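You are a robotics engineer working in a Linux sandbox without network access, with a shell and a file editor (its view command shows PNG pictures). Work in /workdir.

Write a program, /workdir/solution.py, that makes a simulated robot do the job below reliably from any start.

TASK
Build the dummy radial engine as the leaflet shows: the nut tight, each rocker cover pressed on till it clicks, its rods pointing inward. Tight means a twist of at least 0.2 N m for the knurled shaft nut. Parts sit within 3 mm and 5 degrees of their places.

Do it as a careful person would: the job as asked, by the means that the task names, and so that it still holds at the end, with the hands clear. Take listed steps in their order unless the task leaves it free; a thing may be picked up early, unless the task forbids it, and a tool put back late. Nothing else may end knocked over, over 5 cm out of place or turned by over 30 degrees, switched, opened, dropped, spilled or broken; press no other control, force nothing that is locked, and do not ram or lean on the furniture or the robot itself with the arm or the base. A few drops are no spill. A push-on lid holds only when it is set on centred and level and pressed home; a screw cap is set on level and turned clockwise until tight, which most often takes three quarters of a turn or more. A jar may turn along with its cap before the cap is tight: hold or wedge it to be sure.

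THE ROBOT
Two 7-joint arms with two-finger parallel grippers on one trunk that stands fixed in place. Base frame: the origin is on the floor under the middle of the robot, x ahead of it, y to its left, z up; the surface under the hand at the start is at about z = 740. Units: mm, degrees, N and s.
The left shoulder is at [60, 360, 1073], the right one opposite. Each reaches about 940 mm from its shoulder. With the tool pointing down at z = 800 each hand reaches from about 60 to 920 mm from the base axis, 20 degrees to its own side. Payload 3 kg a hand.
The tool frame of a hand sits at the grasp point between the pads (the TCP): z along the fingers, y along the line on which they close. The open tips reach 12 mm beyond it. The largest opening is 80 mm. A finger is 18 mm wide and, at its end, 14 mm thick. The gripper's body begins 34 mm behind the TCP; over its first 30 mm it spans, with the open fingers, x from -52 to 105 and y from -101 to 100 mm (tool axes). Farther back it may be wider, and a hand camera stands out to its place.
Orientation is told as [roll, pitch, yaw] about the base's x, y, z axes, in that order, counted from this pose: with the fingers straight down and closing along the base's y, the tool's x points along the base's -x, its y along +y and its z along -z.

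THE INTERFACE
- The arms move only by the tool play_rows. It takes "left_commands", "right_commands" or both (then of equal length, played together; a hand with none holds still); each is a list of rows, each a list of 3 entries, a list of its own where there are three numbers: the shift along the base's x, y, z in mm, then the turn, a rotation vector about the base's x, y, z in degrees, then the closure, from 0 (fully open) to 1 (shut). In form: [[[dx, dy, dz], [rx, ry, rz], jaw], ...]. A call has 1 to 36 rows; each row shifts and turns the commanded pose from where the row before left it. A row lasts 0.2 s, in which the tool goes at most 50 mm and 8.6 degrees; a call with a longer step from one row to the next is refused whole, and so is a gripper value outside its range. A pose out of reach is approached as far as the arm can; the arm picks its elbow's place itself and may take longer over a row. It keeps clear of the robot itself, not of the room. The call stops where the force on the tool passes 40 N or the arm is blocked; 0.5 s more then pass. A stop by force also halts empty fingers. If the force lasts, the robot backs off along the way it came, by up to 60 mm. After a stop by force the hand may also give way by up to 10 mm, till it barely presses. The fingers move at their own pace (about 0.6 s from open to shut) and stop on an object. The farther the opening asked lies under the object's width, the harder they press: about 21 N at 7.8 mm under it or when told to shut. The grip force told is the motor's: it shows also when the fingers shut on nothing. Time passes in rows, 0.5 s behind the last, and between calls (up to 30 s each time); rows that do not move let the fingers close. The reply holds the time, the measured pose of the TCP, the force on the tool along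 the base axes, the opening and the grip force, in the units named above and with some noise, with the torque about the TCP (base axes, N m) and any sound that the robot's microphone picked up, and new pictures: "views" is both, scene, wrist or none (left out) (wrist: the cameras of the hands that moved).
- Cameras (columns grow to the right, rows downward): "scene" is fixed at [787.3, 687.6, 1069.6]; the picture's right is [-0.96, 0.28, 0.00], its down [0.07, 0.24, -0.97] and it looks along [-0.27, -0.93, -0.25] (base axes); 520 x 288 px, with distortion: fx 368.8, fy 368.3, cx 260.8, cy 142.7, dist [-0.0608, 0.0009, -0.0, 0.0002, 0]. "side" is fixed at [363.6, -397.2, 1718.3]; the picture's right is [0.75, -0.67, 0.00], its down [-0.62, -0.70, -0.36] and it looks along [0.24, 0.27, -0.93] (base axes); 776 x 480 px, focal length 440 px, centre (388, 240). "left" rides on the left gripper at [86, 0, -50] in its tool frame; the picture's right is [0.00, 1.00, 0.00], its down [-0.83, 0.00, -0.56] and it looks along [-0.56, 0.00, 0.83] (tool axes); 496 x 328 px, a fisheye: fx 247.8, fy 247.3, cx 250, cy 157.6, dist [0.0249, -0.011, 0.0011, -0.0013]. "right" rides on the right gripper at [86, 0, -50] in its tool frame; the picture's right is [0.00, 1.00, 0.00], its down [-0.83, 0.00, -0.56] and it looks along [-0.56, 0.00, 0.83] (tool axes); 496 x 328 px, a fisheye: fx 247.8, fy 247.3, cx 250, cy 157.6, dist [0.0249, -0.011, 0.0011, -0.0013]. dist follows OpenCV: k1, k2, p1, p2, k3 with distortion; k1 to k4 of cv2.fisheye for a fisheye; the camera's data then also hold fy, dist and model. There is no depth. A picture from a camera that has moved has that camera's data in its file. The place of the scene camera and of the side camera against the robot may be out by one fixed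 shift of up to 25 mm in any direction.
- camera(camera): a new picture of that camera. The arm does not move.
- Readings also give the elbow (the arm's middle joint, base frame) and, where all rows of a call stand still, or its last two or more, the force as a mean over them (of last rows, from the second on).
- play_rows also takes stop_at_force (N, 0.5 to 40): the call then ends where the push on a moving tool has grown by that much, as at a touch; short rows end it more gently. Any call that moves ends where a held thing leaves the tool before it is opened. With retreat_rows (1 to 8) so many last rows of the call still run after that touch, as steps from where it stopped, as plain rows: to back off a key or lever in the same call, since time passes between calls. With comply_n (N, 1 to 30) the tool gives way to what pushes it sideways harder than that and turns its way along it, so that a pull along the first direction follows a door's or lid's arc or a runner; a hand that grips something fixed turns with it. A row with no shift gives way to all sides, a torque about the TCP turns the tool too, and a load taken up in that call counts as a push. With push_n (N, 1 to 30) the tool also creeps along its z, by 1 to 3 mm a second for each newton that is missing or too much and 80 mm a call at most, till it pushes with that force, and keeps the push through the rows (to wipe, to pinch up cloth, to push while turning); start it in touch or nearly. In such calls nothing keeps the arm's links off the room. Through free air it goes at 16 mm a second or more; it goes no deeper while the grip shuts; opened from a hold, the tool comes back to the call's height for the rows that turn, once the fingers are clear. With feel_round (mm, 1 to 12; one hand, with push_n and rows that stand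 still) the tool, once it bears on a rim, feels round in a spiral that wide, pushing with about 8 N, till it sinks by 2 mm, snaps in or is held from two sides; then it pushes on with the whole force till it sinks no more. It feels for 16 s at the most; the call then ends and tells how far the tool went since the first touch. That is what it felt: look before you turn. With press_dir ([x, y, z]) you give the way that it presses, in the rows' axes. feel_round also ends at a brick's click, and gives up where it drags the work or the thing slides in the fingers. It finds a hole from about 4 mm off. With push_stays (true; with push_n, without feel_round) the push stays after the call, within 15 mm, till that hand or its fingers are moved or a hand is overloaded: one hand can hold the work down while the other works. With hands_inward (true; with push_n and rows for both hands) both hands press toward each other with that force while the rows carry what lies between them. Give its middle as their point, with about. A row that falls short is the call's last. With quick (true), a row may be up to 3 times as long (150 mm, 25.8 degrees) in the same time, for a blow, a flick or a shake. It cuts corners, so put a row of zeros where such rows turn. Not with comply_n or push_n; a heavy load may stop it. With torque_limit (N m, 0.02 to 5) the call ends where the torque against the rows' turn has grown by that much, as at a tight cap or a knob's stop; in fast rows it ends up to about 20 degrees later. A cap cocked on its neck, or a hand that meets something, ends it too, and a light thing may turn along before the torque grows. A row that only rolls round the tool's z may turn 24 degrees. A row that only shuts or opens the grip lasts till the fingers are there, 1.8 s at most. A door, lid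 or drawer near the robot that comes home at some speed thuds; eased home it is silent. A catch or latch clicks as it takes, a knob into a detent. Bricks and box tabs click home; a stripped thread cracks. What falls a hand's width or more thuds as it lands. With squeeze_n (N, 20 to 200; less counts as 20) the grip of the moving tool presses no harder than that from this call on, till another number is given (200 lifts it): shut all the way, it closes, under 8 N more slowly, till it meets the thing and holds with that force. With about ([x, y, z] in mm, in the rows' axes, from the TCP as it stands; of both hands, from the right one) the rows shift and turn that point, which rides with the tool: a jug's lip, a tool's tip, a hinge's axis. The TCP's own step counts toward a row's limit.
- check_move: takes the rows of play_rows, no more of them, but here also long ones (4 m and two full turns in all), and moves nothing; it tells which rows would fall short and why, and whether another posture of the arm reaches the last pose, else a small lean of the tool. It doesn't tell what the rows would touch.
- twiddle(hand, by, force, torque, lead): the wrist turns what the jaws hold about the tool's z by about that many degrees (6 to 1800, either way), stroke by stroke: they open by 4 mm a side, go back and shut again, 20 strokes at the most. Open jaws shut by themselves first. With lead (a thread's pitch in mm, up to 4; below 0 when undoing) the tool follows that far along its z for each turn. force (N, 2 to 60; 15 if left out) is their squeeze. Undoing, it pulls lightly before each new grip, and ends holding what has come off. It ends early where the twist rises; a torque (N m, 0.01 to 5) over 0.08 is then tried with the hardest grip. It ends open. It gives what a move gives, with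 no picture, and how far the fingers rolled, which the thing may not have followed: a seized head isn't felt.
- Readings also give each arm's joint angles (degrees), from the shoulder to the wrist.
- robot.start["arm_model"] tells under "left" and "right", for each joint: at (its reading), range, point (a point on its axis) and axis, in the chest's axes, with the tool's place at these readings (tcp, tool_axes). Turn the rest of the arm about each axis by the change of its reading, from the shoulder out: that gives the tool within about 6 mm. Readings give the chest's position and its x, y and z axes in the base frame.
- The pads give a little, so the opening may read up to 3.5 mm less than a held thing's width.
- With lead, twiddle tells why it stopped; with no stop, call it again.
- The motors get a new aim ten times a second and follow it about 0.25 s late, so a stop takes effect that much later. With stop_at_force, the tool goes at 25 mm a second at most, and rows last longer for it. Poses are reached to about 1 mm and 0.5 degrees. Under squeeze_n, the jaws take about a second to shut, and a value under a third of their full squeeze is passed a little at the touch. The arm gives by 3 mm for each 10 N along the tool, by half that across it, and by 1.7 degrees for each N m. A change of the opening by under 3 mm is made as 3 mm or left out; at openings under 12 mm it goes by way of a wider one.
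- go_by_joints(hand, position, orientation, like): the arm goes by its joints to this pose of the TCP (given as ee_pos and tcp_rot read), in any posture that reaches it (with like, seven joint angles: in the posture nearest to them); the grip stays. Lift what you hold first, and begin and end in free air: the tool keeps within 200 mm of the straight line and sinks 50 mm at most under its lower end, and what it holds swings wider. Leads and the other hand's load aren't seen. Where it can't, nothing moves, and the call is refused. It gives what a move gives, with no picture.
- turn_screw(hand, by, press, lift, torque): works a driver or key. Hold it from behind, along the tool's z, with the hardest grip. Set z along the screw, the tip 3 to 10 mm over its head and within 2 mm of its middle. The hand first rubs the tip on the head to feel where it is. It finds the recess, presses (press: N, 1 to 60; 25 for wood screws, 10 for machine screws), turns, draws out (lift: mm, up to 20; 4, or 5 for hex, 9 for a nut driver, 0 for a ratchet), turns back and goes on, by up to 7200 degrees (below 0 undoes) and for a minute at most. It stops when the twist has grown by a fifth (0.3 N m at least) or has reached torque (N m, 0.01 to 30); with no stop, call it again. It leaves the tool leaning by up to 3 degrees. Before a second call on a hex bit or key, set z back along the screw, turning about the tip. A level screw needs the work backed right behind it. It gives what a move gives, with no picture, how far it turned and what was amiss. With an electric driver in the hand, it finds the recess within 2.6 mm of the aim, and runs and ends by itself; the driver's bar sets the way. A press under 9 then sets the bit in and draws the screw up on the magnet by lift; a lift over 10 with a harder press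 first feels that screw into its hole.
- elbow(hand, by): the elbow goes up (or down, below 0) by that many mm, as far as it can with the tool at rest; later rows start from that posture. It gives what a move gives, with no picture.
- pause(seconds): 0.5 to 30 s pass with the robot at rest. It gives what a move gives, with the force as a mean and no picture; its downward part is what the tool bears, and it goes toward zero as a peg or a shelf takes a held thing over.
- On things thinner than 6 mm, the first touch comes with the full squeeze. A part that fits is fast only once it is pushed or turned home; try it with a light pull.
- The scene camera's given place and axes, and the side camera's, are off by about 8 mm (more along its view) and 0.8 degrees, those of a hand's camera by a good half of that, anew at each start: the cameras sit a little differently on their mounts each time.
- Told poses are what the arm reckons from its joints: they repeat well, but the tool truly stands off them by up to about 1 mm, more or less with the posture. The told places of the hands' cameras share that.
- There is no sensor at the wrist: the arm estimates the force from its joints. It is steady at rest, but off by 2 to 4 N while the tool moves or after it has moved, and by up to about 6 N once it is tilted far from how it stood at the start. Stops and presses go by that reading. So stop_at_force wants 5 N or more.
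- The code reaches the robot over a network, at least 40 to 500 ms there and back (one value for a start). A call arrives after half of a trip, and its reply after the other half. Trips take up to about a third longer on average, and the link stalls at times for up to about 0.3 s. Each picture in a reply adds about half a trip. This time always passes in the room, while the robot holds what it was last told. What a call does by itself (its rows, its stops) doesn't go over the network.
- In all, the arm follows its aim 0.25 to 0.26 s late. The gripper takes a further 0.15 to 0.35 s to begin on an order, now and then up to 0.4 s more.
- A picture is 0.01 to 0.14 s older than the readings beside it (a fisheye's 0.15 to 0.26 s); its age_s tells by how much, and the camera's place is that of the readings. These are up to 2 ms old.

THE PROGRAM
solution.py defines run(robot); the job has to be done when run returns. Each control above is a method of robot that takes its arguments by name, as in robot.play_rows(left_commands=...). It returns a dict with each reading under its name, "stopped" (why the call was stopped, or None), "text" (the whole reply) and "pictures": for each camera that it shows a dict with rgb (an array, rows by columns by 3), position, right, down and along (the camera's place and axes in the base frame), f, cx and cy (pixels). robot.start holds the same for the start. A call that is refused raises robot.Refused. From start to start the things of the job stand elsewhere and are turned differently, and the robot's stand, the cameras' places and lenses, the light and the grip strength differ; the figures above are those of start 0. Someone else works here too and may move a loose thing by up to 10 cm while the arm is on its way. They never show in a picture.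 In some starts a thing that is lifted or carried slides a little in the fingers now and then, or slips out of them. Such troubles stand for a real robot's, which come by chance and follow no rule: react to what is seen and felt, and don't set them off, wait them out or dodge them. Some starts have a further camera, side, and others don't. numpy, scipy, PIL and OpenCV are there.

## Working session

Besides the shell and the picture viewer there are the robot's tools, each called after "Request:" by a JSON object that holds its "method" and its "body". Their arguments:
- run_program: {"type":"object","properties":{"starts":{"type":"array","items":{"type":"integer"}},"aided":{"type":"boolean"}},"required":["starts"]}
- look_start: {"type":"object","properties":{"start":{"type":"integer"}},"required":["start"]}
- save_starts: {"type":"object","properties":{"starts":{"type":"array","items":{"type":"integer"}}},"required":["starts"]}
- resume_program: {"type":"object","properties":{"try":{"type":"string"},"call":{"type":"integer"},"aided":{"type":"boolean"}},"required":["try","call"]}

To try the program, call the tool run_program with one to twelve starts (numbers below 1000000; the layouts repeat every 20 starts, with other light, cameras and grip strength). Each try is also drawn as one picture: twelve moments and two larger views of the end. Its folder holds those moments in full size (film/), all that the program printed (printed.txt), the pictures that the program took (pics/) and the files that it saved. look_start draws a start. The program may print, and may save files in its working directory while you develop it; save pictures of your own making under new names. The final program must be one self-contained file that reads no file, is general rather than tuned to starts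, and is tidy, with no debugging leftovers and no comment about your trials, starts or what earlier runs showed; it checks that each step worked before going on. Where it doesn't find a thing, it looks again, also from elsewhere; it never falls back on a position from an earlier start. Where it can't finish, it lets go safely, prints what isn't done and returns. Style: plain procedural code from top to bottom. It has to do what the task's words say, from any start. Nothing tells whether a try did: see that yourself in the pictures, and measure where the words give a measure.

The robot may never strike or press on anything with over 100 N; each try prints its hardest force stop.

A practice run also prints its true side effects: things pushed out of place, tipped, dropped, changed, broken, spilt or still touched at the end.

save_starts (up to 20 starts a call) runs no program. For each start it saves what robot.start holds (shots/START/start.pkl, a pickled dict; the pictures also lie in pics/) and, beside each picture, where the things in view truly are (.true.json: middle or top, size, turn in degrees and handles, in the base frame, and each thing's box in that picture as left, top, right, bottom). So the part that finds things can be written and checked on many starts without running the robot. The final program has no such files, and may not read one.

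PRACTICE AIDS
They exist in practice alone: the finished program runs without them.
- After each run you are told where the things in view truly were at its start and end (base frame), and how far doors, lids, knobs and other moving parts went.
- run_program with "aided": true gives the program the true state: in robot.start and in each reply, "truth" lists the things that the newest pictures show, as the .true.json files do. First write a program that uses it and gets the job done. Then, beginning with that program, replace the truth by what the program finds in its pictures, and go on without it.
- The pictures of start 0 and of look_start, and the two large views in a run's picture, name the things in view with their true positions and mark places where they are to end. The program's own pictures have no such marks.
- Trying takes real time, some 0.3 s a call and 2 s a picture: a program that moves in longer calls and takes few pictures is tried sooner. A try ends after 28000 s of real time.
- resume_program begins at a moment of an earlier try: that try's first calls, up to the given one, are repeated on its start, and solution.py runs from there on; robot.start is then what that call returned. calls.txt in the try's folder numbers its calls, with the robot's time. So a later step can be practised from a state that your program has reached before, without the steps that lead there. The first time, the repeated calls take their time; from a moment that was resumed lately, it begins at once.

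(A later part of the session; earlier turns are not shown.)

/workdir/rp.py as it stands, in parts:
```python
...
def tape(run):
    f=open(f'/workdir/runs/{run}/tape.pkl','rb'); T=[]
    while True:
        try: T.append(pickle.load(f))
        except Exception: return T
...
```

```bash
cd /workdir; export OMP_NUM_THREADS=1 OPENBLAS_NUM_THREADS=1; grep -l -i "twiddle" runs/*/solution.py | head -20; grep -l "torque_limit" runs/*/solution.py | head -20; ls runs | tr '\n' ' '; ls *.txt *.md 2>/dev/null
```

```text
runs/011_start19/solution.py
runs/012_start19/solution.py
002_start0 003_start0 004_start19 004_start4 004_start6 005_start6 006_start0 006_start1 006_start2 006_start3 006_start4 006_start5 006_start6 006_start7 006_start8 006_start9 007_start10 007_start11 007_start12 007_start13 007_start14 007_start15 007_start16 007_start17 007_start18 007_start19 008_start19 009_start19 010_start19 011_start19 012_start19 013_start19 014_start19 015_start1 015_start10 015_start11 015_start12 015_start13 015_start14 015_start2 015_start3 015_start5 015_start7 015_start8 015_start9 016_start19 017_start19 018_start0 018_start19 018_start3 018_start5 019_start0 019_start19 019_start3 019_start5 020_start23 020_start28 020_start29 020_start39 021_start22 021_start40 021_start43 021_start45 022_start0 022_start22 022_start23 022_start45 023_start101 023_start104 023_start111 023_start116 NOTES.md
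collect.txt
inject.txt
wrap.txt
```

```bash
cd /workdir; export OMP_NUM_THREADS=1 OPENBLAS_NUM_THREADS=1; cat > tn.py <<'E'
from rp import *
import glob,os,sys
for d in sorted(glob.glob('runs/02*_start*')):
    if not os.path.exists(d+'/tape.pkl'): continue
    T=tape(d[5:]); out=[]
    for n,(name,kw,r) in enumerate(T):
        if name!='play_rows': continue
        h='left' if 'left_commands' in kw else 'right'
        rows=kw[h+'_commands']
        if len(rows)==11 and rows[-1][2]==1.0 and rows[-1][1][2]<-15 and n+3<len(T):
            rs=[T[n+i][2] for i in range(4)]
            y0=T[n-1][2][h+'_tcp_rot'][2]; y0=round(y0/10)*10-110
            lag=[(q[h+'_tcp_rot'][2]-(y0+t)+180)%360-180 for q,t in zip(rs,(-85,-92.5,-100,-107.5))]
            out.append((n,T[n-1][2][h+'_wrist_torque'][2],[q[h+'_wrist_torque'][2] for q in rs],lag,[q[h+'_opening'] for q in rs],rs[0][h+'_grasp_force']))
    if out:
        print(d,'grip',out[0][5],'strokes',len(out))
        base=np.mean([o[2] for o in out[:8]]); l0=np.mean([o[3] for o in out[:8]])
        print('   free: T mean %.2f sd %.2f (open mean %.2f) lag mean %.2f sd %.2f'%(base,np.std([o[2] for o in out[:8]]),np.mean([o[1] for o in out[:8]]),l0,np.std([o[3] for o in out[:8]])))
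        for k,o in list(enumerate(out))[8:14]: print('   ',k+1,o[0],np.round(np.array(o[2])-base,2),np.round((np.array(o[3])-l0)/1.7,2),o[4])
E
python3 tn.py
```

```text
runs/020_start23 grip 22.4 strokes 12
   free: T mean -0.06 sd 0.06 (open mean -0.08) lag mean -0.17 sd 0.17
    9 256 [ 0.02  0.06  0.01 -0.01] [-0.08  0.1   0.1  -0.08] [25.5, 25.5, 25.5, 25.5]
    10 261 [-0.01  0.1  -0.01  0.22] [-0.02  0.16  0.22  0.45] [26.3, 25.5, 25.5, 25.5]
    11 266 [-0.01  0.23  0.13  0.07] [-0.19  0.28  0.28  0.16] [26.3, 25.5, 26.3, 26.3]
    12 271 [ 0.25 -0.02  0.3   0.24] [0.16 0.1  0.22 0.33] [26.3, 26.3, 25.9, 26.3]
runs/020_start28 grip 38.1 strokes 12
   free: T mean 0.13 sd 0.09 (open mean 0.15) lag mean -0.20 sd 0.14
    9 309 [0.06 0.08 0.09 0.12] [0.12 0.12 0.18 0.12] [26.0, 26.0, 26.0, 26.0]
    10 314 [0.12 0.09 0.24 0.13] [0.06 0.18 0.41 0.06] [26.2, 26.2, 26.2, 25.7]
    11 319 [0.08 0.12 0.37 0.32] [0.29 0.24 0.41 0.41] [26.2, 25.7, 25.5, 25.8]
    12 324 [0.14 0.21 0.18 0.59] [0.24 0.18 0.12 0.71] [26.2, 26.0, 25.5, 25.7]
runs/022_start0 grip 21.6 strokes 12
   free: T mean -0.01 sd 0.06 (open mean -0.05) lag mean -0.23 sd 0.13
    9 270 [ 0.04  0.13  0.12 -0.01] [-0.1   0.02  0.02  0.08] [25.7, 25.7, 25.7, 25.7]
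    10 275 [ 0.04 -0.06  0.12  0.24] [0.02 0.02 0.31 0.37] [26.2, 25.9, 25.7, 25.7]
    11 280 [-0.03  0.08  0.05 -0.08] [0.08 0.49 0.26 0.2 ] [26.2, 25.9, 26.4, 26.4]
    12 285 [ 0.   -0.01 -0.05 -0.06] [0.2  0.14 0.43 0.31] [26.4, 25.9, 25.9, 26.4]
runs/023_start101 grip 20.0 strokes 13
   free: T mean 0.05 sd 0.08 (open mean 0.06) lag mean -0.02 sd 0.17
    9 280 [ 0.04 -0.07 -0.19  0.01] [-0.28 -0.22 -0.1  -0.05] [25.7, 25.7, 25.7, 25.7]
    10 285 [-0.1   0.02  0.09  0.18] [-0.16  0.13  0.07  0.25] [26.0, 25.7, 25.7, 25.7]
    11 290 [-0.07  0.28 -0.01 -0.  ] [-0.28  0.07 -0.05 -0.1 ] [25.8, 25.8, 26.4, 26.4]
    12 295 [-0.08 -0.    0.13 -0.05] [ 0.01 -0.16  0.37  0.19] [26.4, 25.8, 26.0, 26.4]
    13 300 [0.05 0.09 0.17 0.02] [0.07 0.01 0.25 0.13] [26.5, 26.2, 25.8, 26.2]
runs/023_start104 grip 24.8 strokes 16
   free: T mean 0.07 sd 0.08 (open mean 0.02) lag mean -0.10 sd 0.20
    9 312 [-0.03 -0.06  0.08  0.11] [ 0.12  0.18 -0.   -0.  ] [26.4, 26.4, 26.4, 26.4]
    10 317 [-0.    0.14  0.35  0.32] [0.06 0.12 0.35 0.35] [25.6, 25.6, 25.6, 25.6]
    11 322 [ 0.35  0.24 -0.    0.16] [0.18 0.29 0.18 0.12] [25.6, 26.2, 26.4, 25.8]
    12 327 [0.03 0.29 0.25 0.18] [-0.24  0.29  0.24  0.06] [25.6, 25.8, 26.4, 26.2]
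    13 332 [0.14 0.16 0.14 0.05] [0.12 0.06 0.24 0.06] [26.0, 25.6, 26.0, 26.4]
    14 362 [-0.01  0.12  0.27  0.21] [0.   0.06 0.35 0.24] [26.4, 26.0, 25.6, 26.0]
runs/023_start111 grip 36.1 strokes 13
   free: T mean -0.08 sd 0.08 (open mean -0.03) lag mean -0.27 sd 0.13
    9 256 [ 0.18  0.07 -0.09 -0.1 ] [-0.08  0.04 -0.08  0.04] [25.9, 25.9, 25.9, 25.9]
    10 261 [0.   0.05 0.2  0.03] [0.1  0.22 0.39 0.33] [25.5, 25.5, 25.5, 25.5]
    11 266 [ 0.41  0.26  0.09 -0.03] [0.33 0.33 0.16 0.04] [25.5, 26.2, 25.9, 25.5]
    12 271 [ 0.23  0.4   0.22 -0.02] [0.1  0.51 0.33 0.1 ] [25.5, 25.9, 26.2, 25.9]
    13 276 [-0.18  0.17  0.28  0.09] [-0.02  0.51  0.39  0.22] [25.5, 25.5, 26.2, 25.9]
runs/023_start116 grip 42.1 strokes 89
   free: T mean -0.17 sd 0.05 (open mean -0.18) lag mean -0.15 sd 0.10
    9 371 [ 0.09  0.11 -0.01  0.08] [-0.03  0.03  0.03 -0.03] [25.9, 25.9, 25.9, 25.9]
    10 376 [0.06 0.15 0.12 0.34] [ 0.03 -0.03  0.09  0.15] [25.6, 25.6, 25.6, 25.6]
    11 381 [-0.15  0.56  0.38  0.3 ] [0.03 0.62 0.5  0.27] [25.6, 25.6, 25.9, 25.9]
    12 386 [-0.12  0.36  0.28  0.24] [-0.03  0.56  0.44  0.33] [25.6, 25.6, 25.9, 25.9]
    13 391 [0.16 0.29 0.29 0.18] [0.03 0.44 0.44 0.38] [25.6, 25.6, 25.9, 25.9]
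    14 396 [-0.03  0.18  0.35  0.21] [0.09 0.38 0.44 0.21] [25.6, 25.6, 25.6, 25.9]
```

```bash
cd /workdir; for r in 011 012 013 014 016 017; do echo == $r; cat runs/${r}_start19/printed.txt | cut -c1-260 | head -40; done
```

```text
== 011
== 012
== 013
== 014
== 016
== 017
```

```bash
cd /workdir; sed -n 355,470p runs/023_start101/log.txt | cut -c1-140 | grep -v -E "^#(24[3-9]|25|26|27[0-4])"; grep -E "fit engine|ENGINE" runs/023_start101/log.txt | cut -c1-120 | tail -12; sed -n 278,284p runs/023_start101/calls.txt | cut -c1-200
```

```text
PLAN shaft nut left hold 0 cost 0 w 26/40 tilt 0 from [ 401.13 -132.56  740.  ] 0 seat 1
#221 518.7 lJ [419.8, -132.9, 915.2] [0.0, -0.1, 0.0] op 80.1 0.0 F [1.3, -0.8, 0.5] T -0.03   [55, 22, -2, 114, 1, 45, 53]
#222 520.7 l6 [401.2, -132.9, 829.6] [0.0, -0.1, -0.1] op 40.0 0.0 F [-0.2, 0.1, 0.5] T 0.1 PIC 
   fit shaft nut q 0.82 [-0.85 -0.74  0.    0.    0.    0.  ] at [ 400.28 -133.31  740.  ] 0.0
#223 522.0 l1 [400.5, -133.2, 799.5] [0.0, 0.0, 0.0] op 40.0 0.0 F [-0.8, -1.7, -0.4] T 0.1  
#224 525.2 l12 [400.4, -133.5, 754.0] [0.0, -0.1, -0.1] op 40.0 0.0 F [-1.2, -1.1, 0.7] T 0.1  
#225 526.8 l2 [400.3, -133.4, 753.9] [0.0, -0.1, -0.1] op 26.0 20.0 F [-1.1, -1.1, 0.6] T 0.11  
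   carry 125.0
#226 529.6 l5 [419.3, -133.3, 864.4] [0.0, 0.0, -0.1] op 26.0 19.9 F [-1.0, -1.9, 0.4] T 0.17  
#227 531.7 lJ [577.7, -79.6, 864.6] [-0.1, 0.1, 59.7] op 26.0 20.2 F [-0.9, -1.3, -0.2] T -0.07   [45, 37, -5, 97, 4, 46, 98]
#228 533.3 l4 [578.1, -80.5, 866.4] [-0.1, 0.1, 60.2] op 26.0 19.7 F [-1.7, -2.1, -0.4] T -0.17 PIC 
   fit shaft nut q 0.88 [ 0.79  0.07  0.31  0.03 -0.55  0.  ] at [578.44 -79.81 852.21] 60.2
   fit shaft nut q 0.88 [ 0.97  0.04  0.25 -0.08 -0.8  -0.  ] at [578.55 -79.67 852.15] 60.2
   fit engine q 0.71 [ 0.09 -0.28 -0.57 -0.21  0.17 -0.02] at [577.87 -80.79 739.43] 0.1
#229 535.5 l2 [577.5, -80.9, 866.4] [0.1, 0.5, 60.2] op 26.0 19.7 F [-0.8, -2.0, -0.4] T -0.11  
#230 538.2 l9 [577.8, -80.8, 841.2] [0.2, 0.5, 60.2] op 26.0 19.8 F [-0.1, -0.3, 0.0] T 0.3  
ENTER shaft nut True height 0.0 err [-0.06  0.27  0.14]
#231 539.8 l2 [577.8, -80.7, 841.2] [0.1, 0.5, 60.2] op 40.8 0.0 F [-0.8, -0.5, 1.5] T 0.28  
#232 541.6 l5 [578.0, -80.5, 886.6] [0.1, 0.5, 60.2] op 40.8 0.1 F [0.0, 0.5, -0.6] T -0.04 PIC 
   fit shaft nut q 0.83 [ 0.24  0.29 -0.05 -0.07 -0.31 -0.  ] at [578.   -80.12 826.95] 60.1
   fit shaft nut q 0.82 [ 0.5   0.18 -8.07 -0.59 -1.29 -0.  ] at [578.23 -79.95 826.93] 60.1
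   SEATED shaft nut [ 0.24  0.29 -0.05 -0.07 -0.31 -0.  ]
MOUNTED 11
#233 543.4 l2 [577.7, -80.5, 914.7] [0.1, 0.5, 60.2] op 40.8 0.1 F [-0.9, -2.1, -0.2] T 0.03  
#234 547.6 lJ [299.6, 540.5, 1139.8] [-0.1, -0.2, -0.2] op 40.8 0.0 F [0.2, -1.1, -1.2] T 0.02   [-38, -48, 1, 150, 1, 78, -38]
#235 551.0 rJ [577.7, -80.6, 915.3] [0.2, 0.0, 70.1] op 73.4 0.2 F [0.5, -0.9, 0.3] T 0.03   [27, 18, 1, 118, 0, 43, -41]
#236 552.8 r5 [578.0, -80.6, 879.3] [0.1, -0.1, 70.0] op 80.1 0.2 F [0.7, -1.5, -0.3] T 0.0 PIC 
   fit engine q 0.72 [ 0.35  0.57 -0.27 -0.28  0.07 -0.11] at [578.22 -80.22 739.73] -0.1
#237 554.7 r1 [578.2, -80.5, 859.2] [0.1, -0.1, 70.0] op 80.1 0.1 F [0.7, -1.2, 2.2] T -0.01  
#238 556.5 r1 [579.0, -80.0, 834.4] [0.1, -0.1, 70.0] op 80.1 0.1 F [0.1, 0.8, 0.4] T 0.11  
#239 559.1 r7 [578.0, -79.6, 834.7] [0.0, 0.0, -179.3] op 44.0 0.0 F [0.3, -2.5, -0.7] T 0.12  
#240 562.6 r11 [577.8, -80.3, 834.3] [-0.1, 0.0, -14.9] op 26.0 20.0 F [-1.9, -1.5, 0.2] T 0.09  
#241 563.6 r1 [577.8, -80.2, 834.3] [-0.1, 0.0, -22.7] op 26.0 20.1 F [-2.2, -3.0, 2.1] T 0.07  
#242 564.5 r1 [577.9, -80.2, 834.3] [-0.2, -0.1, -30.0] op 25.8 20.0 F [-2.4, -1.7, 1.5] T 0.17  
#275 632.8 r11 [578.2, -80.2, 834.3] [-0.1, -0.1, -14.9] op 26.4 19.9 F [-0.3, -3.6, 1.7] T 0.14  
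#276 633.8 r1 [578.2, -80.2, 834.3] [-0.1, -0.1, -22.5] op 26.4 20.3 F [-1.1, -2.0, 0.1] T 0.23  
#277 634.9 r1 [578.2, -80.2, 834.3] [0.0, 0.0, -30.0] op 26.4 20.4 F [0.8, 0.5, 1.9] T 0.07  
#278 636.0 r1 [578.2, -80.1, 834.2] [0.0, 0.0, -37.3] op 26.4 20.6 F [0.6, -0.9, -1.7] T -0.04  
#279 639.3 r11 [578.1, -79.4, 834.4] [-0.1, 0.0, -179.3] op 44.4 0.0 F [0.1, -0.6, -0.3] T -0.04  
#280 642.8 r11 [578.6, -80.3, 834.2] [-0.3, -0.1, -15.5] op 25.7 19.9 F [3.3, -2.3, 0.5] T 0.09  
#281 643.8 r1 [578.6, -80.4, 834.2] [-0.2, -0.2, -22.9] op 25.7 20.0 F [3.1, -1.7, 0.7] T -0.02  
#282 644.8 r1 [578.4, -80.3, 833.9] [-0.1, 0.0, -30.2] op 25.7 20.3 F [3.1, -2.0, 0.1] T -0.14  
#283 645.8 r1 [578.4, -80.3, 833.9] [-0.2, 0.0, -37.6] op 25.7 20.0 F [4.0, -2.7, 1.3] T 0.06  
#284 649.6 r11 [578.1, -79.2, 834.7] [0.0, -0.1, -179.3] op 43.7 0.1 F [1.4, -0.6, -0.5] T -0.06  
#285 653.3 r11 [578.0, -80.3, 834.2] [0.1, -0.2, -15.3] op 26.0 20.0 F [2.0, -0.8, 1.2] T -0.05  
#286 654.3 r1 [578.2, -80.3, 834.3] [0.1, -0.2, -22.3] op 25.7 19.9 F [0.6, -0.5, 1.3] T 0.07  
#287 655.3 r1 [578.2, -80.3, 834.2] [0.1, -0.2, -29.9] op 25.7 20.0 F [3.8, -3.5, -0.2] T 0.14  
#288 656.3 r1 [577.9, -80.2, 834.3] [0.1, -0.2, -37.1] op 25.7 19.6 F [3.4, -4.6, 0.8] T 0.23  
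#289 659.9 r11 [577.7, -79.8, 834.4] [0.1, 0.1, -179.7] op 43.7 0.2 F [-1.2, -0.3, 1.6] T -0.03  
#290 663.3 r11 [578.0, -80.7, 834.4] [0.0, -0.3, -15.5] op 25.8 19.7 F [1.1, -3.0, -0.2] T -0.02  
#291 664.4 r1 [578.5, -80.8, 834.4] [-0.1, -0.2, -22.4] op 25.8 19.8 F [0.6, -6.0, 0.6] T 0.33  
#292 665.4 r1 [578.4, -80.9, 834.3] [-0.1, 0.1, -30.1] op 26.4 19.6 F [-0.7, -3.6, 2.2] T 0.04  
#293 666.5 r1 [577.9, -80.7, 834.2] [-0.1, 0.0, -37.7] op 26.4 19.6 F [0.8, -5.1, 2.3] T 0.05  
#294 669.9 r11 [578.3, -79.9, 834.6] [0.2, 0.1, -179.5] op 44.4 0.0 F [1.2, 0.1, 0.3] T -0.02  
#295 673.5 r11 [578.6, -80.1, 834.7] [0.0, -0.2, -15.0] op 26.4 20.2 F [0.7, -2.1, 2.2] T -0.03  
#296 674.5 r1 [578.6, -80.3, 834.7] [0.0, -0.2, -22.8] op 25.8 20.1 F [2.5, -3.3, -0.1] T 0.05  
#297 675.4 r1 [578.3, -80.3, 834.7] [0.0, -0.3, -29.4] op 26.0 20.0 F [1.6, -1.5, 0.0] T 0.18  
#298 676.5 r1 [577.9, -80.1, 834.7] [0.1, 0.1, -37.2] op 26.4 19.8 F [0.6, -0.6, 1.3] T 0.0  
#299 679.9 r11 [578.0, -79.5, 834.6] [0.2, 0.1, -179.5] op 44.4 0.0 F [0.7, 0.2, 0.9] T 0.02  
#300 683.3 r11 [578.4, -79.9, 834.6] [-0.1, -0.2, -14.9] op 26.5 20.3 F [0.5, -0.2, 0.7] T 0.1  
#301 684.3 r1 [578.5, -80.0, 834.6] [-0.1, 0.0, -22.5] op 26.2 19.4 F [1.2, 0.1, 1.6] T 0.14  
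#302 685.4 r1 [578.6, -80.2, 834.7] [-0.1, 0.0, -29.6] op 25.8 19.3 F [1.2, -0.9, 1.6] T 0.22  
#303 686.4 r1 [578.4, -80.2, 834.7] [-0.1, 0.0, -37.3] op 26.2 19.8 F [-1.5, -0.5, 2.5] T 0.07  
#304 688.4 r2 [578.4, -80.2, 834.7] [-0.1, 0.0, -37.3] op 80.1 0.1 F [0.7, 0.2, 0.1] T -0.09  
#305 690.2 r5 [578.4, -79.9, 879.5] [-0.1, 0.0, -37.3] op 80.1 0.0 F [-0.5, 0.8, 0.3] T -0.01 PIC 
MOUNTED 11
   fit engine q 0.74 [-0.3   0.92 -0.36 -0.15  0.11 -9.91] at [577.92 -79.3  739.64] -10.0
   fit shaft nut q 0.86 [-0.23 -0.01  0.12 -0.16 -0.39  0.  ] at [577.87 -79.07 820.12] -10.0
   fit shaft nut q 0.88 [ 0.46 -0.37 -8.32 -1.01 -1.97 -0.  ] at [578.48 -79.54 819.68] -9.9
   SEATED shaft nut [-0.23 -0.01  0.12 -0.16 -0.39  0.  ]
PLAN rocker cover right hold 0 cost 0 w 30/44 tilt 0 from [ 415.8  -351.25  740.  ] -6 seat 1
#306 695.1 r3 [578.2, -80.3, 915.3] [-0.1, 0.0, -37.3] op 80.1 0.1 F [2.0, 0.1, -0.3] T -0.08  
#307 701.5 rJ [419.5, -351.4, 915.0] [0.0, 0.3, 174.1] op 80.1 0.0 F [0.0, 0.5, 0.2] T -0.01   [3, -16, -2, 163, -1, 33, -172]
#308 703.5 r6 [415.4, -350.8, 828.7] [0.1, 0.0, 174.5] op 44.0 0.1 F [0.8, 1.5, 0.8] T 0.03 PIC 
   fit rocker cover q 0.98 [ 0.05 -0.17  0.    0.    0.    0.84] at [ 415.83 -351.42  740.  ] -4.8
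#309 704.8 r1 [415.8, -351.9, 798.8] [0.1, 0.0, 175.0] op 44.0 0.1 F [-0.3, -0.7, 1.7] T 0.11  
#310 708.0 r12 [415.8, -351.1, 753.1] [0.1, 0.0, 175.0] op 44.0 0.2 F [0.7, -0.6, 0.2] T 0.1  
#311 710.1 r2 [415.8, -351.1, 753.2] [0.1, 0.0, 175.0] op 29.2 19.4 F [1.1, -0.2, 0.2] T 0.1  
   carry 125.0
#312 712.5 r5 [419.3, -351.0, 864.5] [0.1, 0.0, 175.0] op 29.2 20.0 F [0.3, -1.5, 0.3] T -0.02  
#313 715.5 rJ [642.9, -20.9, 865.3] [-0.1, 0.2, -138.4] op 29.2 20.0 F [1.9, -0.8, 1.0] T -0.11   [24, 36, 7, 98, -5, 46, -188]
#314 717.1 r4 [643.0, -21.3, 865.5] [-0.1, 0.2, -138.5] op 29.2 20.2 F [2.0, -0.7, 1.0] T -0.11 PIC 
   fit rocker cover q 0.81 [ 0.26  0.01  1.   -0.08 -0.03  0.2 ] at [643.2  -21.07 852.5 ] 41.7
   fit rocker cover q 0.82 [ 0.58 -0.02  1.19 -0.27 -0.35  0.36] at [643.46 -20.88 852.69] 41.9
   fit engine q 0.71 [ 0.09 -0.28 -0.57 -0.21  0.17 -0.02] at [577.87 -80.79 739.43] 0.1
   fit engine q 0.72 [ 0.35  0.57 -0.27 -0.28  0.07 -0.11] at [578.22 -80.22 739.73] -0.1
   fit engine q 0.74 [-0.3   0.92 -0.36 -0.15  0.11 -9.91] at [577.92 -79.3  739.64] -10.0
   fit engine q 0.69 [-0.76  0.1   0.06 -0.19  0.09  0.1 ] at [577.19 -79.07 740.06] -9.9
   fit engine q 0.66 [ 1.28  0.1   0.28 -0.09 -0.25 -0.61] at [578.47 -79.19 740.28] -10.5
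   fit engine q 0.75 [-0.23  0.21  0.86  0.14  0.15  0.04] at [578.28 -78.94 740.86] -10.4
   fit engine q 0.71 [ 0.61 -0.41  0.16 -0.11  0.08 -0.04] at [578.81 -79.45 740.16] -10.5
   fit engine q 0.70 [-0.52 -0.56  0.17 -0.14 -0.02 -0.22] at [578.2  -79.9  740.17] -10.7
   fit engine q 0.67 [ 0.06  0.48  0.11 -0.19  0.08 -0.  ] at [578.35 -79.44 740.11] -10.7
   fit engine q 0.72 [-0.37 -0.22  0.63  0.02 -0.08 -0.05] at [577.95 -79.59 740.63] -10.7
   fit engine q 0.67 [-10.    -4.45   0.48   0.07  -0.22  -1.38] at [567.29 -82.1  740.48] -12.1
   fit engine q 0.68 [ 0.09  0.54  0.35  0.18 -0.2   0.17] at [567.49 -81.59 740.35] -11.9
278 636.0 s play_rows
279 639.3 s play_rows
280 642.8 s play_rows
281 643.8 s play_rows
282 644.8 s play_rows
283 645.8 s play_rows
284 649.6 s play_rows
```

```bash
cd /workdir; tail -75 runs/023_start101/log.txt | cut -c1-150
```

```text
#420 980.8 r5 [494.0, -102.8, 841.0] [0.0, 0.0, 14.8] op 44.4 0.0 F [2.4, 0.0, -0.2] T 0.11 PIC 
   fit rocker cover q 0.34 [ 0.37 -1.51  0.05 -0.1   0.04 -0.89] at [ 493.56 -100.65  784.35] -166.0
   fit rocker cover q 0.92 [ 0.11 -4.79 -4.23 -0.41  0.18 -2.2 ] at [492.97 -97.41 784.07] -167.3
   SEATED rocker cover None
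#421 982.9 r4 [494.1, -102.5, 915.3] [0.0, 0.0, 14.8] op 44.4 0.0 F [1.2, 1.1, 1.2] T -0.07  
#422 984.4 rJ [484.3, -32.0, 947.1] [-0.2, 0.0, -0.2] op 44.4 0.0 F [-0.4, -0.9, 0.5] T 0.07   [38, 8, 0, 129, 0, 44, 38]
#423 986.4 r4 [484.1, -31.9, 947.0] [-0.1, 0.0, -0.1] op 80.1 0.1 F [-0.4, -0.8, 0.5] T 0.06 PIC 
#424 989.0 rJ [514.4, -171.1, 914.9] [-0.1, 0.0, -0.1] op 80.1 0.0 F [0.6, -1.1, -0.5] T 0.04   [29, 5, -6, 138, 1, 37, 22]
#425 991.4 r4 [514.5, -172.3, 907.0] [-0.1, 0.0, -0.1] op 80.1 0.0 F [1.5, -1.2, 0.5] T 0.1 PIC 
#426 993.0 r2 [514.2, -172.4, 914.6] [-0.1, 0.0, -0.1] op 80.1 0.0 F [0.9, -0.1, 0.7] T -0.02  
#427 995.8 rJ [434.7, -91.8, 937.4] [-0.1, -0.3, 90.0] op 80.1 0.1 F [0.5, 0.1, 1.0] T 0.08   [33, -3, 3, 144, 0, 38, -55]
#428 997.5 r4 [434.9, -91.9, 937.3] [-0.1, -0.3, 89.9] op 80.1 0.1 F [0.5, 0.1, 0.9] T 0.08 PIC 
#429 999.5 rJ [544.6, -72.2, 915.0] [0.1, -0.1, 89.9] op 80.1 0.0 F [0.9, -0.2, -0.1] T 0.05   [30, 15, 1, 124, 0, 41, -59]
#430 1001.1 r4 [544.7, -72.1, 907.2] [0.1, -0.2, 89.9] op 80.1 0.1 F [1.0, -1.3, 0.7] T 0.08 PIC 
#431 1002.6 r2 [544.7, -72.2, 914.7] [0.1, -0.2, 89.9] op 80.1 0.0 F [1.1, -0.2, 1.2] T 0.03  
#432 1005.6 rJ [474.3, -41.8, 914.8] [-0.2, 0.1, 180.0] op 80.1 0.0 F [1.6, 0.0, 1.4] T 0.07   [33, 9, 5, 133, -1, 38, -142]
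#433 1007.2 r4 [474.3, -41.7, 906.9] [-0.2, 0.1, 179.9] op 80.1 0.2 F [0.6, -0.7, 1.3] T 0.03 PIC 
#434 1008.8 r2 [474.3, -41.7, 914.5] [-0.2, 0.1, 179.9] op 80.1 0.0 F [1.1, -0.1, -0.2] T 0.05  
#435 1010.1 rJ [504.1, -161.9, 947.1] [-0.4, 0.2, 179.9] op 80.1 0.0 F [0.8, -0.3, 0.7] T 0.02   [24, 0, 0, 139, 0, 41, -156]
#436 1011.9 r4 [504.1, -161.8, 947.2] [-0.2, 0.1, 179.9] op 80.1 0.0 F [0.4, -0.3, 0.7] T 0.05 PIC 
FALLEN rocker cover q 0.88 spot [492.61 -97.83 789.  ] at [492.84 -97.68 790.35] [   1.   -0. -167.] tilt 1
SEEK rocker cover [ 494.31 -102.01  790.3 ] True
PLAN rocker cover right hold 0 cost 0 w 30/44 tilt 1 from [492.85 -97.77 784.35] -167 seat -3
#437 1041.2 rJ [492.4, -97.3, 914.8] [-0.7, 0.1, 13.0] op 80.1 0.1 F [-0.1, 0.0, -0.2] T -0.09   [32, 7, -1, 136, -1, 38, 19]
#438 1043.0 r5 [492.7, -97.6, 873.6] [-0.7, 0.1, 13.0] op 44.0 0.1 F [1.3, -0.2, 1.3] T 0.11 PIC 
   fit rocker cover q 0.91 [ 0.31 -0.3   0.   -0.   -0.   -0.07] at [492.48 -97.55 784.35] -167.2
#439 1044.2 r1 [492.5, -97.4, 844.0] [-0.7, 0.1, 13.0] op 44.0 0.0 F [-0.7, -1.0, 1.1] T -0.03  
#440 1047.4 r12 [492.6, -97.7, 797.8] [-0.7, 0.1, 13.0] op 44.0 0.1 F [1.1, 0.1, 1.8] T -0.02  
#441 1049.2 r2 [492.6, -97.8, 797.6] [-0.7, 0.1, 13.0] op 29.6 20.2 F [1.3, 0.2, 2.2] T -0.01  
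   carry 85.0
#442 1050.6 r2 [492.7, -97.9, 824.8] [-0.7, 0.5, 13.0] op 29.8 20.0 F [3.5, 0.2, -9.4] T -0.2  
#443 1051.8 rJ [494.6, -101.7, 827.2] [0.0, 0.1, 14.8] op 29.6 19.7 F [1.2, -0.3, 1.1] T 0.11   heard: pop [32, 19, -2, 136, 1, 25, 15]
#444 1053.4 r4 [494.5, -102.0, 826.9] [-0.1, 0.1, 14.8] op 29.6 20.3 F [1.2, -0.1, -0.6] T 0.08 PIC 
   fit rocker cover q 0.40 [-0.29 -0.24  1.06  0.04  0.12  0.12] at [ 494.7  -101.72  813.96] -165.1
   fit rocker cover q 0.67 [  1.19  -0.14   0.15   0.18 -12.74  -0.46] at [ 493.3  -102.2   813.05] -165.7
   fit engine q 0.67 [-10.    -4.45   0.48   0.07  -0.22  -1.38] at [567.29 -82.1  740.48] -12.1
   fit cylinder q 0.69 [ 0.03  0.1   0.   -0.   -0.    0.02] at [ 482.64 -102.67  760.  ] -166.4
FREE [426.    85.   755.11] [  0. -12.   0.] tilt 1 fall 1
   carry 95.0
#445 1057.7 r2 [494.4, -102.2, 835.4] [-0.1, 0.1, 14.8] op 29.6 19.9 F [1.2, 1.3, 1.4] T 0.0  
#446 1060.0 rJ [426.1, 85.3, 835.1] [0.1, -11.9, 0.1] op 29.6 19.8 F [1.3, -1.6, 2.0] T 0.12   [53, 25, -2, 126, -22, 23, 70]
#447 1061.5 r3 [425.7, 85.1, 775.3] [0.0, -12.0, 0.1] op 29.6 19.8 F [0.6, 0.0, 1.2] T 0.06  
#448 1063.5 r6 [426.0, 84.8, 755.3] [0.0, -11.9, 0.1] op 29.6 20.2 F [0.5, -0.1, 1.4] T 0.04  
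#449 1065.2 r2 [426.0, 84.8, 755.4] [0.0, -11.9, 0.1] op 43.5 0.1 F [0.5, -0.1, 1.4] T 0.04  
PLAN rocker cover right hold 0 cost 0 w 30/44 tilt 0 from [427.72  85.14 740.  ] 180 seat -3
#450 1067.6 r6 [426.5, 84.7, 915.5] [0.0, -11.9, 0.1] op 43.5 0.0 F [0.0, 0.4, 1.2] T 0.0  
#451 1069.1 rJ [428.0, 86.0, 914.6] [0.1, -0.2, -0.4] op 43.5 0.1 F [0.3, 0.0, 0.5] T -0.06   [49, 17, 1, 121, -1, 42, 51]
#452 1071.1 r6 [427.6, 85.3, 828.8] [-0.1, 0.0, -0.4] op 43.5 0.1 F [0.3, -0.1, 0.4] T -0.02 PIC 
   fit rocker cover q 0.95 [-1.15 -0.02  0.    0.    0.    0.78] at [428.86  85.15 740.  ] -179.7
#453 1072.6 r1 [429.1, 85.2, 798.9] [-0.1, 0.0, 0.1] op 43.5 0.0 F [0.5, 0.9, 0.4] T -0.03  
#454 1075.8 r12 [429.0, 85.2, 752.8] [-0.1, 0.0, 0.1] op 43.5 0.1 F [1.2, 0.6, 0.2] T -0.01  
#455 1077.6 r2 [429.0, 85.2, 752.9] [-0.1, 0.0, 0.1] op 29.2 19.9 F [1.3, 0.7, 0.0] T -0.01  
   carry 85.0
#456 1079.7 r4 [428.8, 85.0, 824.7] [-0.1, 0.1, 0.1] op 29.2 20.1 F [0.0, -0.9, 0.7] T -0.03  
#457 1081.6 rJ [482.5, -102.7, 824.5] [-0.1, 0.2, 13.7] op 29.2 20.1 F [0.2, -0.9, 1.7] T -0.05   [32, 18, 0, 138, 0, 24, 18]
#458 1083.2 r4 [482.5, -102.7, 824.5] [-0.1, 0.2, 13.7] op 29.2 19.7 F [0.4, -0.2, 1.9] T -0.07 PIC 
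   fit rocker cover q 0.69 [-0.2  -0.41  1.4  -0.1   0.18 -0.18] at [ 482.56 -102.28  811.89] -166.5
   fit rocker cover q 0.70 [ 0.31 -0.43  1.73 -0.19  0.16 -0.2 ] at [ 482.06 -102.39  812.23] -166.5
   fit engine q 0.68 [ 0.09  0.54  0.35  0.18 -0.2   0.17] at [567.49 -81.59 740.35] -11.9
   fit cylinder q 0.70 [ 0.15  0.07  0.    0.   -0.   -0.03] at [ 482.78 -102.44  760.  ] -166.3
#459 1086.6 r2 [482.5, -102.7, 824.5] [-0.1, 0.2, 13.7] op 29.4 20.3 F [0.4, -0.2, 2.0] T -0.07  
#460 1089.6 r11 [483.2, -102.2, 798.0] [-0.1, 0.1, 13.7] op 29.4 20.1 F [0.4, -1.6, 9.4] T 0.0  
ENTER rocker cover True height 1.1 err [ 0.58  0.72 -0.21]
#461 1091.0 r3 [483.3, -102.3, 796.8] [-0.1, -0.1, 13.7] op 29.4 19.8 F [-4.5, -3.6, 23.9] T -0.04   heard: snap
#462 1092.0 r1 [483.3, -102.4, 796.9] [-0.1, 0.1, 13.7] op 29.4 20.2 F [2.5, 0.5, 2.5] T -0.02  
#463 1093.6 r2 [482.4, -102.9, 796.2] [-0.1, 0.1, 13.7] op 44.4 0.0 F [0.6, 0.4, 1.6] T 0.1  
#464 1095.4 r5 [482.4, -103.1, 841.2] [-0.1, 0.1, 13.7] op 44.4 0.0 F [0.8, 0.8, -0.1] T -0.08 PIC 
   fit rocker cover q 0.94 [-0.22  0.03 -0.27 -0.12  0.1   0.27] at [ 482.89 -102.48  784.03] -166.0
   fit rocker cover q 0.94 [-0.38 -0.01 -4.42 -0.29  0.57  0.26] at [ 483.05 -102.4   783.88] -166.0
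   SEATED rocker cover [-0.22  0.03 -0.27 -0.12  0.1   0.27]
MOUNTED 18
#465 1097.4 r4 [482.5, -102.5, 915.0] [0.0, 0.1, 13.7] op 44.4 0.0 F [0.4, -0.3, 2.1] T -0.11  
#466 1100.3 rJ [300.1, -349.7, 1139.9] [0.2, -0.1, 0.1] op 44.4 0.0 F [1.5, 0.4, 1.9] T 0.02   [2, -61, 0, 156, 0, 85, 2]
SAY The engine is built.
END cpu 116
```

```bash
cd /workdir; grep -n -B14 -A8 "STOP stopped in row 3" runs/023_start116/log.txt | cut -c1-190 | head -60; grep -n -B6 -A3 "gear housing is not" runs/023_start104/log.txt | cut -c1-150
```

```text
222-   fit cylinder q 0.60 [-0.58 -0.21  0.23 -0.17 -0.1   0.13] at [ 318.29 -178.85  760.23] 179.8
223-   fit cylinder q 0.60 [-0.51 -0.28 -3.7  -0.42 -0.16  0.11] at [ 318.21 -178.78  760.3 ] 179.8
224-   SEATED cylinder [-0.58 -0.21  0.23 -0.17 -0.1   0.13]
225-MOUNTED 6
226-PLAN cylinder right hold [   0.  -10. -110.] cost 9 w 69/80 tilt 0 from [475.39 -46.01 740.  ] -4 RELAY
227-#142 342.5 r6 [420.0, -179.1, 915.3] [0.0, 0.1, -0.2] op 42.5 0.0 F [0.8, -0.2, 0.3] T -0.15  
228-#143 348.8 rJ [452.7, -42.4, 914.9] [0.1, -9.9, -109.8] op 42.5 0.1 F [1.3, -1.6, 1.8] T -0.26   [-9, 16, 50, 129, -21, 52, -195]
229-#144 350.9 r6 [452.4, -42.6, 830.7] [0.1, -9.9, -109.9] op 79.9 0.1 F [0.8, 0.6, 0.1] T -0.08 PIC 
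230-   fit cylinder q 0.74 [0.69 0.9  0.   0.   0.   0.03] at [476.14 -45.16 740.  ] -3.9
231-#145 352.3 r1 [452.2, -41.6, 800.4] [0.1, -10.0, -109.8] op 79.9 0.0 F [0.7, -0.7, 1.7] T -0.17  
232-#146 355.6 r12 [453.3, -41.4, 754.9] [0.1, -9.9, -109.8] op 79.9 0.1 F [2.5, -1.5, 0.9] T -0.12  
233-#147 357.7 r2 [453.3, -41.6, 755.0] [0.1, -9.9, -109.8] op 69.1 42.1 F [2.7, -1.6, 0.7] T -0.12  
234-FREE [405.    35.   755.98] [  0. -10.   0.] tilt 0 fall 0
235-   carry 85.0
236:#148 359.7 r3 [452.9, -41.3, 824.5] [-0.2, -9.9, -109.7] op 31.7 0.1 F [0.6, 0.8, 0.9] T -0.06  STOP stopped in row 3 (right hand): the held thing left the tool; the commanded pose is no
237-SAY Looking again: the cylinder slipped out of the fingers
238-#149 361.5 r4 [452.8, -41.2, 915.4] [-0.1, -9.9, -109.8] op 0.0 31.9 F [0.9, -0.6, -1.0] T -0.09  
239-#150 367.3 rJ [300.1, -349.7, 1140.1] [-0.1, -0.1, 0.1] op 0.0 32.1 F [1.4, -1.8, 0.0] T -0.09   [2, -61, 0, 156, 0, 85, 2]
240-#151 370.3 lJ [433.9, 166.9, 923.9] [0.1, 19.8, 0.1] op 42.5 0.1 F [1.0, 1.4, -0.1] T 0.16   [19, 1, 6, 138, 9, 59, 18]
241-#152 372.4 l4 [433.8, 167.0, 923.9] [0.1, 19.8, 0.1] op 79.9 0.0 F [0.9, 1.6, 0.0] T 0.16 PIC 
242-#153 374.6 lJ [648.9, 167.4, 938.5] [-0.2, 8.1, -0.2] op 79.9 0.0 F [1.5, 1.0, -0.5] T 0.13   [18, 24, 0, 103, 3, 60, 15]
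243-#154 376.3 l4 [648.3, 167.3, 938.4] [-0.2, 8.0, -0.2] op 79.9 0.0 F [1.5, 0.9, 0.1] T 0.09 PIC 
244-#155 378.2 lJ [648.0, -13.8, 938.5] [0.0, 8.0, -0.2] op 79.9 0.1 F [0.6, 2.5, -0.3] T 0.0   [30, 38, 1, 82, 4, 67, 30]
299-PLAN gear housing left hold 0 cost 0 w 44/58 tilt 0 from [696.29 118.88 740.  ] 0 seat 0
300-#182 399.4 r3 [475.8, -90.5, 915.5] [-0.1, 0.6, -72.5] op 72.8 0.0 F [-0.1, -0.8, -1.1] T 0.02  
301-#183 402.6 rJ [299.8, -350.1, 1139.8] [-0.1, 0.0, 0.0] op 72.8 0.1 F [1.5, -0.1, 0.3] T 0.03   [2, -61, 0, 156, 0, 85, 2]
302-#184 405.8 lJ [675.5, 118.6, 915.0] [0.1, 0.0, 0.1] op 54.0 0.0 F [2.7, 0.9, 0.9] T 0.12   [21, 30, 1, 101, -1, 50, 22]
303-#185 407.7 l6 [696.3, 119.1, 828.6] [0.1, 0.0, 0.0] op 58.0 0.1 F [2.3, -0.5, -0.6] T 0.05 PIC 
304-   fit gear housing q 0.11 [12.53 -5.8   0.    0.    0.    0.  ] at [708.81 113.08 740.  ] 0.0
305:SAY Looking again: a gear housing is not where it was
306-#186 409.3 l4 [675.8, 118.8, 915.0] [0.0, -0.1, 0.1] op 58.0 0.0 F [3.4, -0.7, -1.0] T -0.17  
307-#187 411.1 lJ [483.3, 267.4, 923.7] [-0.2, 19.9, -0.1] op 58.0 0.1 F [1.9, -0.9, 0.8] T 0.09   [12, 4, -1, 135, 4, 61, 8]
308-#188 413.0 l4 [483.6, 267.5, 923.8] [-0.2, 20.0, 0.0] op 80.0 0.0 F [2.6, -1.2, 0.7] T 0.01 PIC 
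```

```bash
cd /workdir; tail -112 runs/023_start101/log.txt | head -42 | cut -c1-150
```

```text
PLAN rocker cover right hold [  0.  20. -20.] cost 12 w 32/46 tilt 0 from [ 661.48 -214.69  740.  ] 13 RELAY
#395 922.1 r4 [542.8, -159.6, 914.7] [0.1, 0.1, -23.7] op 29.8 0.1 F [-0.2, -0.1, -0.2] T 0.01  
#396 924.2 rJ [663.4, -215.6, 914.6] [-0.2, 20.0, -19.9] op 29.8 0.0 F [2.1, 0.0, -0.9] T 0.04   [10, 32, 0, 94, 10, 72, 26]
#397 926.2 r6 [662.9, -215.9, 831.3] [-0.2, 19.9, -19.9] op 45.7 0.1 F [1.9, -0.9, 1.4] T 0.02 PIC 
   fit rocker cover q 0.91 [0.47 0.32 0.   0.   0.   0.3 ] at [ 661.86 -214.27  740.  ] 13.8
#398 927.6 r1 [664.3, -214.1, 802.0] [-0.2, 19.9, -19.9] op 45.7 0.1 F [1.4, 0.5, 3.4] T 0.0  
#399 930.8 r12 [663.6, -215.0, 755.6] [-0.2, 19.9, -19.9] op 45.7 0.1 F [0.8, -0.3, 0.9] T 0.1  
#400 932.9 r2 [663.6, -215.1, 755.7] [-0.2, 19.9, -19.9] op 33.0 20.2 F [0.9, -0.4, 0.9] T 0.1  
FREE [426.    85.   756.95] [ 0. 20.  0.] tilt 0 fall 0
   carry 145.0
#401 935.5 r5 [663.3, -214.5, 885.3] [-0.2, 19.9, -19.9] op 33.0 20.2 F [0.6, 0.6, -1.3] T 0.1  
#402 937.5 rJ [425.5, 85.0, 884.8] [0.0, 19.9, 0.2] op 33.0 19.9 F [0.1, 0.1, 0.5] T 0.02   [46, 26, 1, 110, 16, 59, 36]
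#403 939.5 r5 [426.1, 85.1, 777.0] [0.0, 19.9, 0.2] op 33.0 20.3 F [1.7, -0.5, 0.0] T 0.04  
#404 941.5 r6 [425.8, 84.8, 756.7] [0.0, 19.9, 0.2] op 33.0 20.1 F [1.8, -1.4, 0.3] T -0.02  
#405 943.0 r2 [425.7, 84.8, 756.9] [0.0, 19.9, 0.2] op 45.9 0.1 F [1.7, -1.5, 0.3] T -0.03  
PLAN rocker cover right hold 0 cost 0 w 30/44 tilt 0 from [423.95  85.08 740.  ] 33 seat -3
#406 945.5 r6 [425.5, 85.0, 914.9] [0.0, 19.9, 0.2] op 45.9 0.1 F [0.2, 0.5, -0.5] T 0.02  
#407 951.2 rJ [424.1, 85.1, 914.2] [0.1, 0.1, -146.4] op 45.9 0.0 F [0.6, -0.5, 0.1] T -0.08   [50, 16, 0, 122, 0, 42, -163]
#408 953.3 r6 [424.2, 85.3, 828.9] [0.1, 0.1, -146.5] op 42.8 0.0 F [1.8, 0.9, 1.0] T -0.02 PIC 
   fit rocker cover q 0.96 [-0.14  0.34  0.    0.    0.    1.01] at [423.64  85.29 740.  ] 34.5
#409 954.6 r1 [423.4, 85.8, 799.3] [0.1, 0.2, -145.4] op 42.8 0.1 F [1.7, -0.4, 0.8] T 0.03  
#410 957.8 r12 [423.6, 85.8, 753.4] [0.1, 0.2, -145.4] op 42.8 0.2 F [1.1, -0.1, 1.8] T -0.02  
#411 959.5 r2 [423.5, 85.6, 753.4] [0.1, 0.2, -145.4] op 29.4 20.2 F [1.2, -0.1, 1.7] T -0.02  
   carry 85.0
#412 961.5 r4 [423.2, 85.5, 824.1] [0.1, 0.1, -145.5] op 29.4 19.9 F [1.1, 0.2, -0.4] T 0.0  
#413 966.7 rJ [494.3, -101.9, 824.9] [0.1, -0.1, 15.3] op 29.4 20.1 F [2.6, -0.5, 3.0] T 0.05   [33, 19, -2, 136, 2, 25, 14]
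#414 968.3 r4 [494.3, -101.8, 825.0] [0.1, -0.1, 15.3] op 29.4 19.9 F [2.6, -0.6, 2.8] T 0.05 PIC 
   fit rocker cover q 0.77 [-0.2  -0.41  1.06  0.07  0.22  0.09] at [ 494.4  -101.32  812.06] -164.6
   fit rocker cover q 0.75 [ 0.29 -0.4   1.35  0.03 -0.18  0.11] at [ 493.93 -101.47  812.35] -164.6
   fit engine q 0.72 [-0.37 -0.22  0.63  0.02 -0.08 -0.05] at [577.95 -79.59 740.63] -10.7
   fit cylinder q 0.68 [-0.48  0.05  0.    0.   -0.   -0.04] at [ 494.35 -102.    760.  ] -165.1
#415 972.0 r2 [494.3, -101.8, 825.0] [0.1, -0.1, 14.8] op 29.4 19.6 F [1.7, -0.8, 1.8] T 0.15  
#416 975.0 r11 [494.4, -102.0, 798.5] [0.1, -0.2, 14.8] op 29.4 20.0 F [-2.5, -0.5, 10.7] T 0.15  
ENTER rocker cover True height 1.3 err [ 0.12  0.46 -0.05]
#417 976.4 r3 [494.5, -101.9, 797.2] [-0.1, 0.0, 14.7] op 29.4 20.2 F [-8.3, -5.0, 24.7] T 0.17   heard: snap
#418 977.4 r1 [494.5, -102.0, 797.3] [0.0, 0.0, 14.8] op 29.4 19.7 F [1.0, 1.3, 2.4] T 0.19  
#419 979.0 r2 [494.2, -102.4, 796.2] [0.0, 0.0, 14.8] op 44.4 0.0 F [0.7, 0.1, 0.7] T 0.05  
#420 980.8 r5 [494.0, -102.8, 841.0] [0.0, 0.0, 14.8] op 44.4 0.0 F [2.4, 0.0, -0.2] T 0.11 PIC 
   fit rocker cover q 0.34 [ 0.37 -1.51  0.05 -0.1   0.04 -0.89] at [ 493.56 -100.65  784.35] -166.0
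   fit rocker cover q 0.92 [ 0.11 -4.79 -4.23 -0.41  0.18 -2.2 ] at [492.97 -97.41 784.07] -167.3
   SEATED rocker cover None
#421 982.9 r4 [494.1, -102.5, 915.3] [0.0, 0.0, 14.8] op 44.4 0.0 F [1.2, 1.1, 1.2] T -0.07  
```

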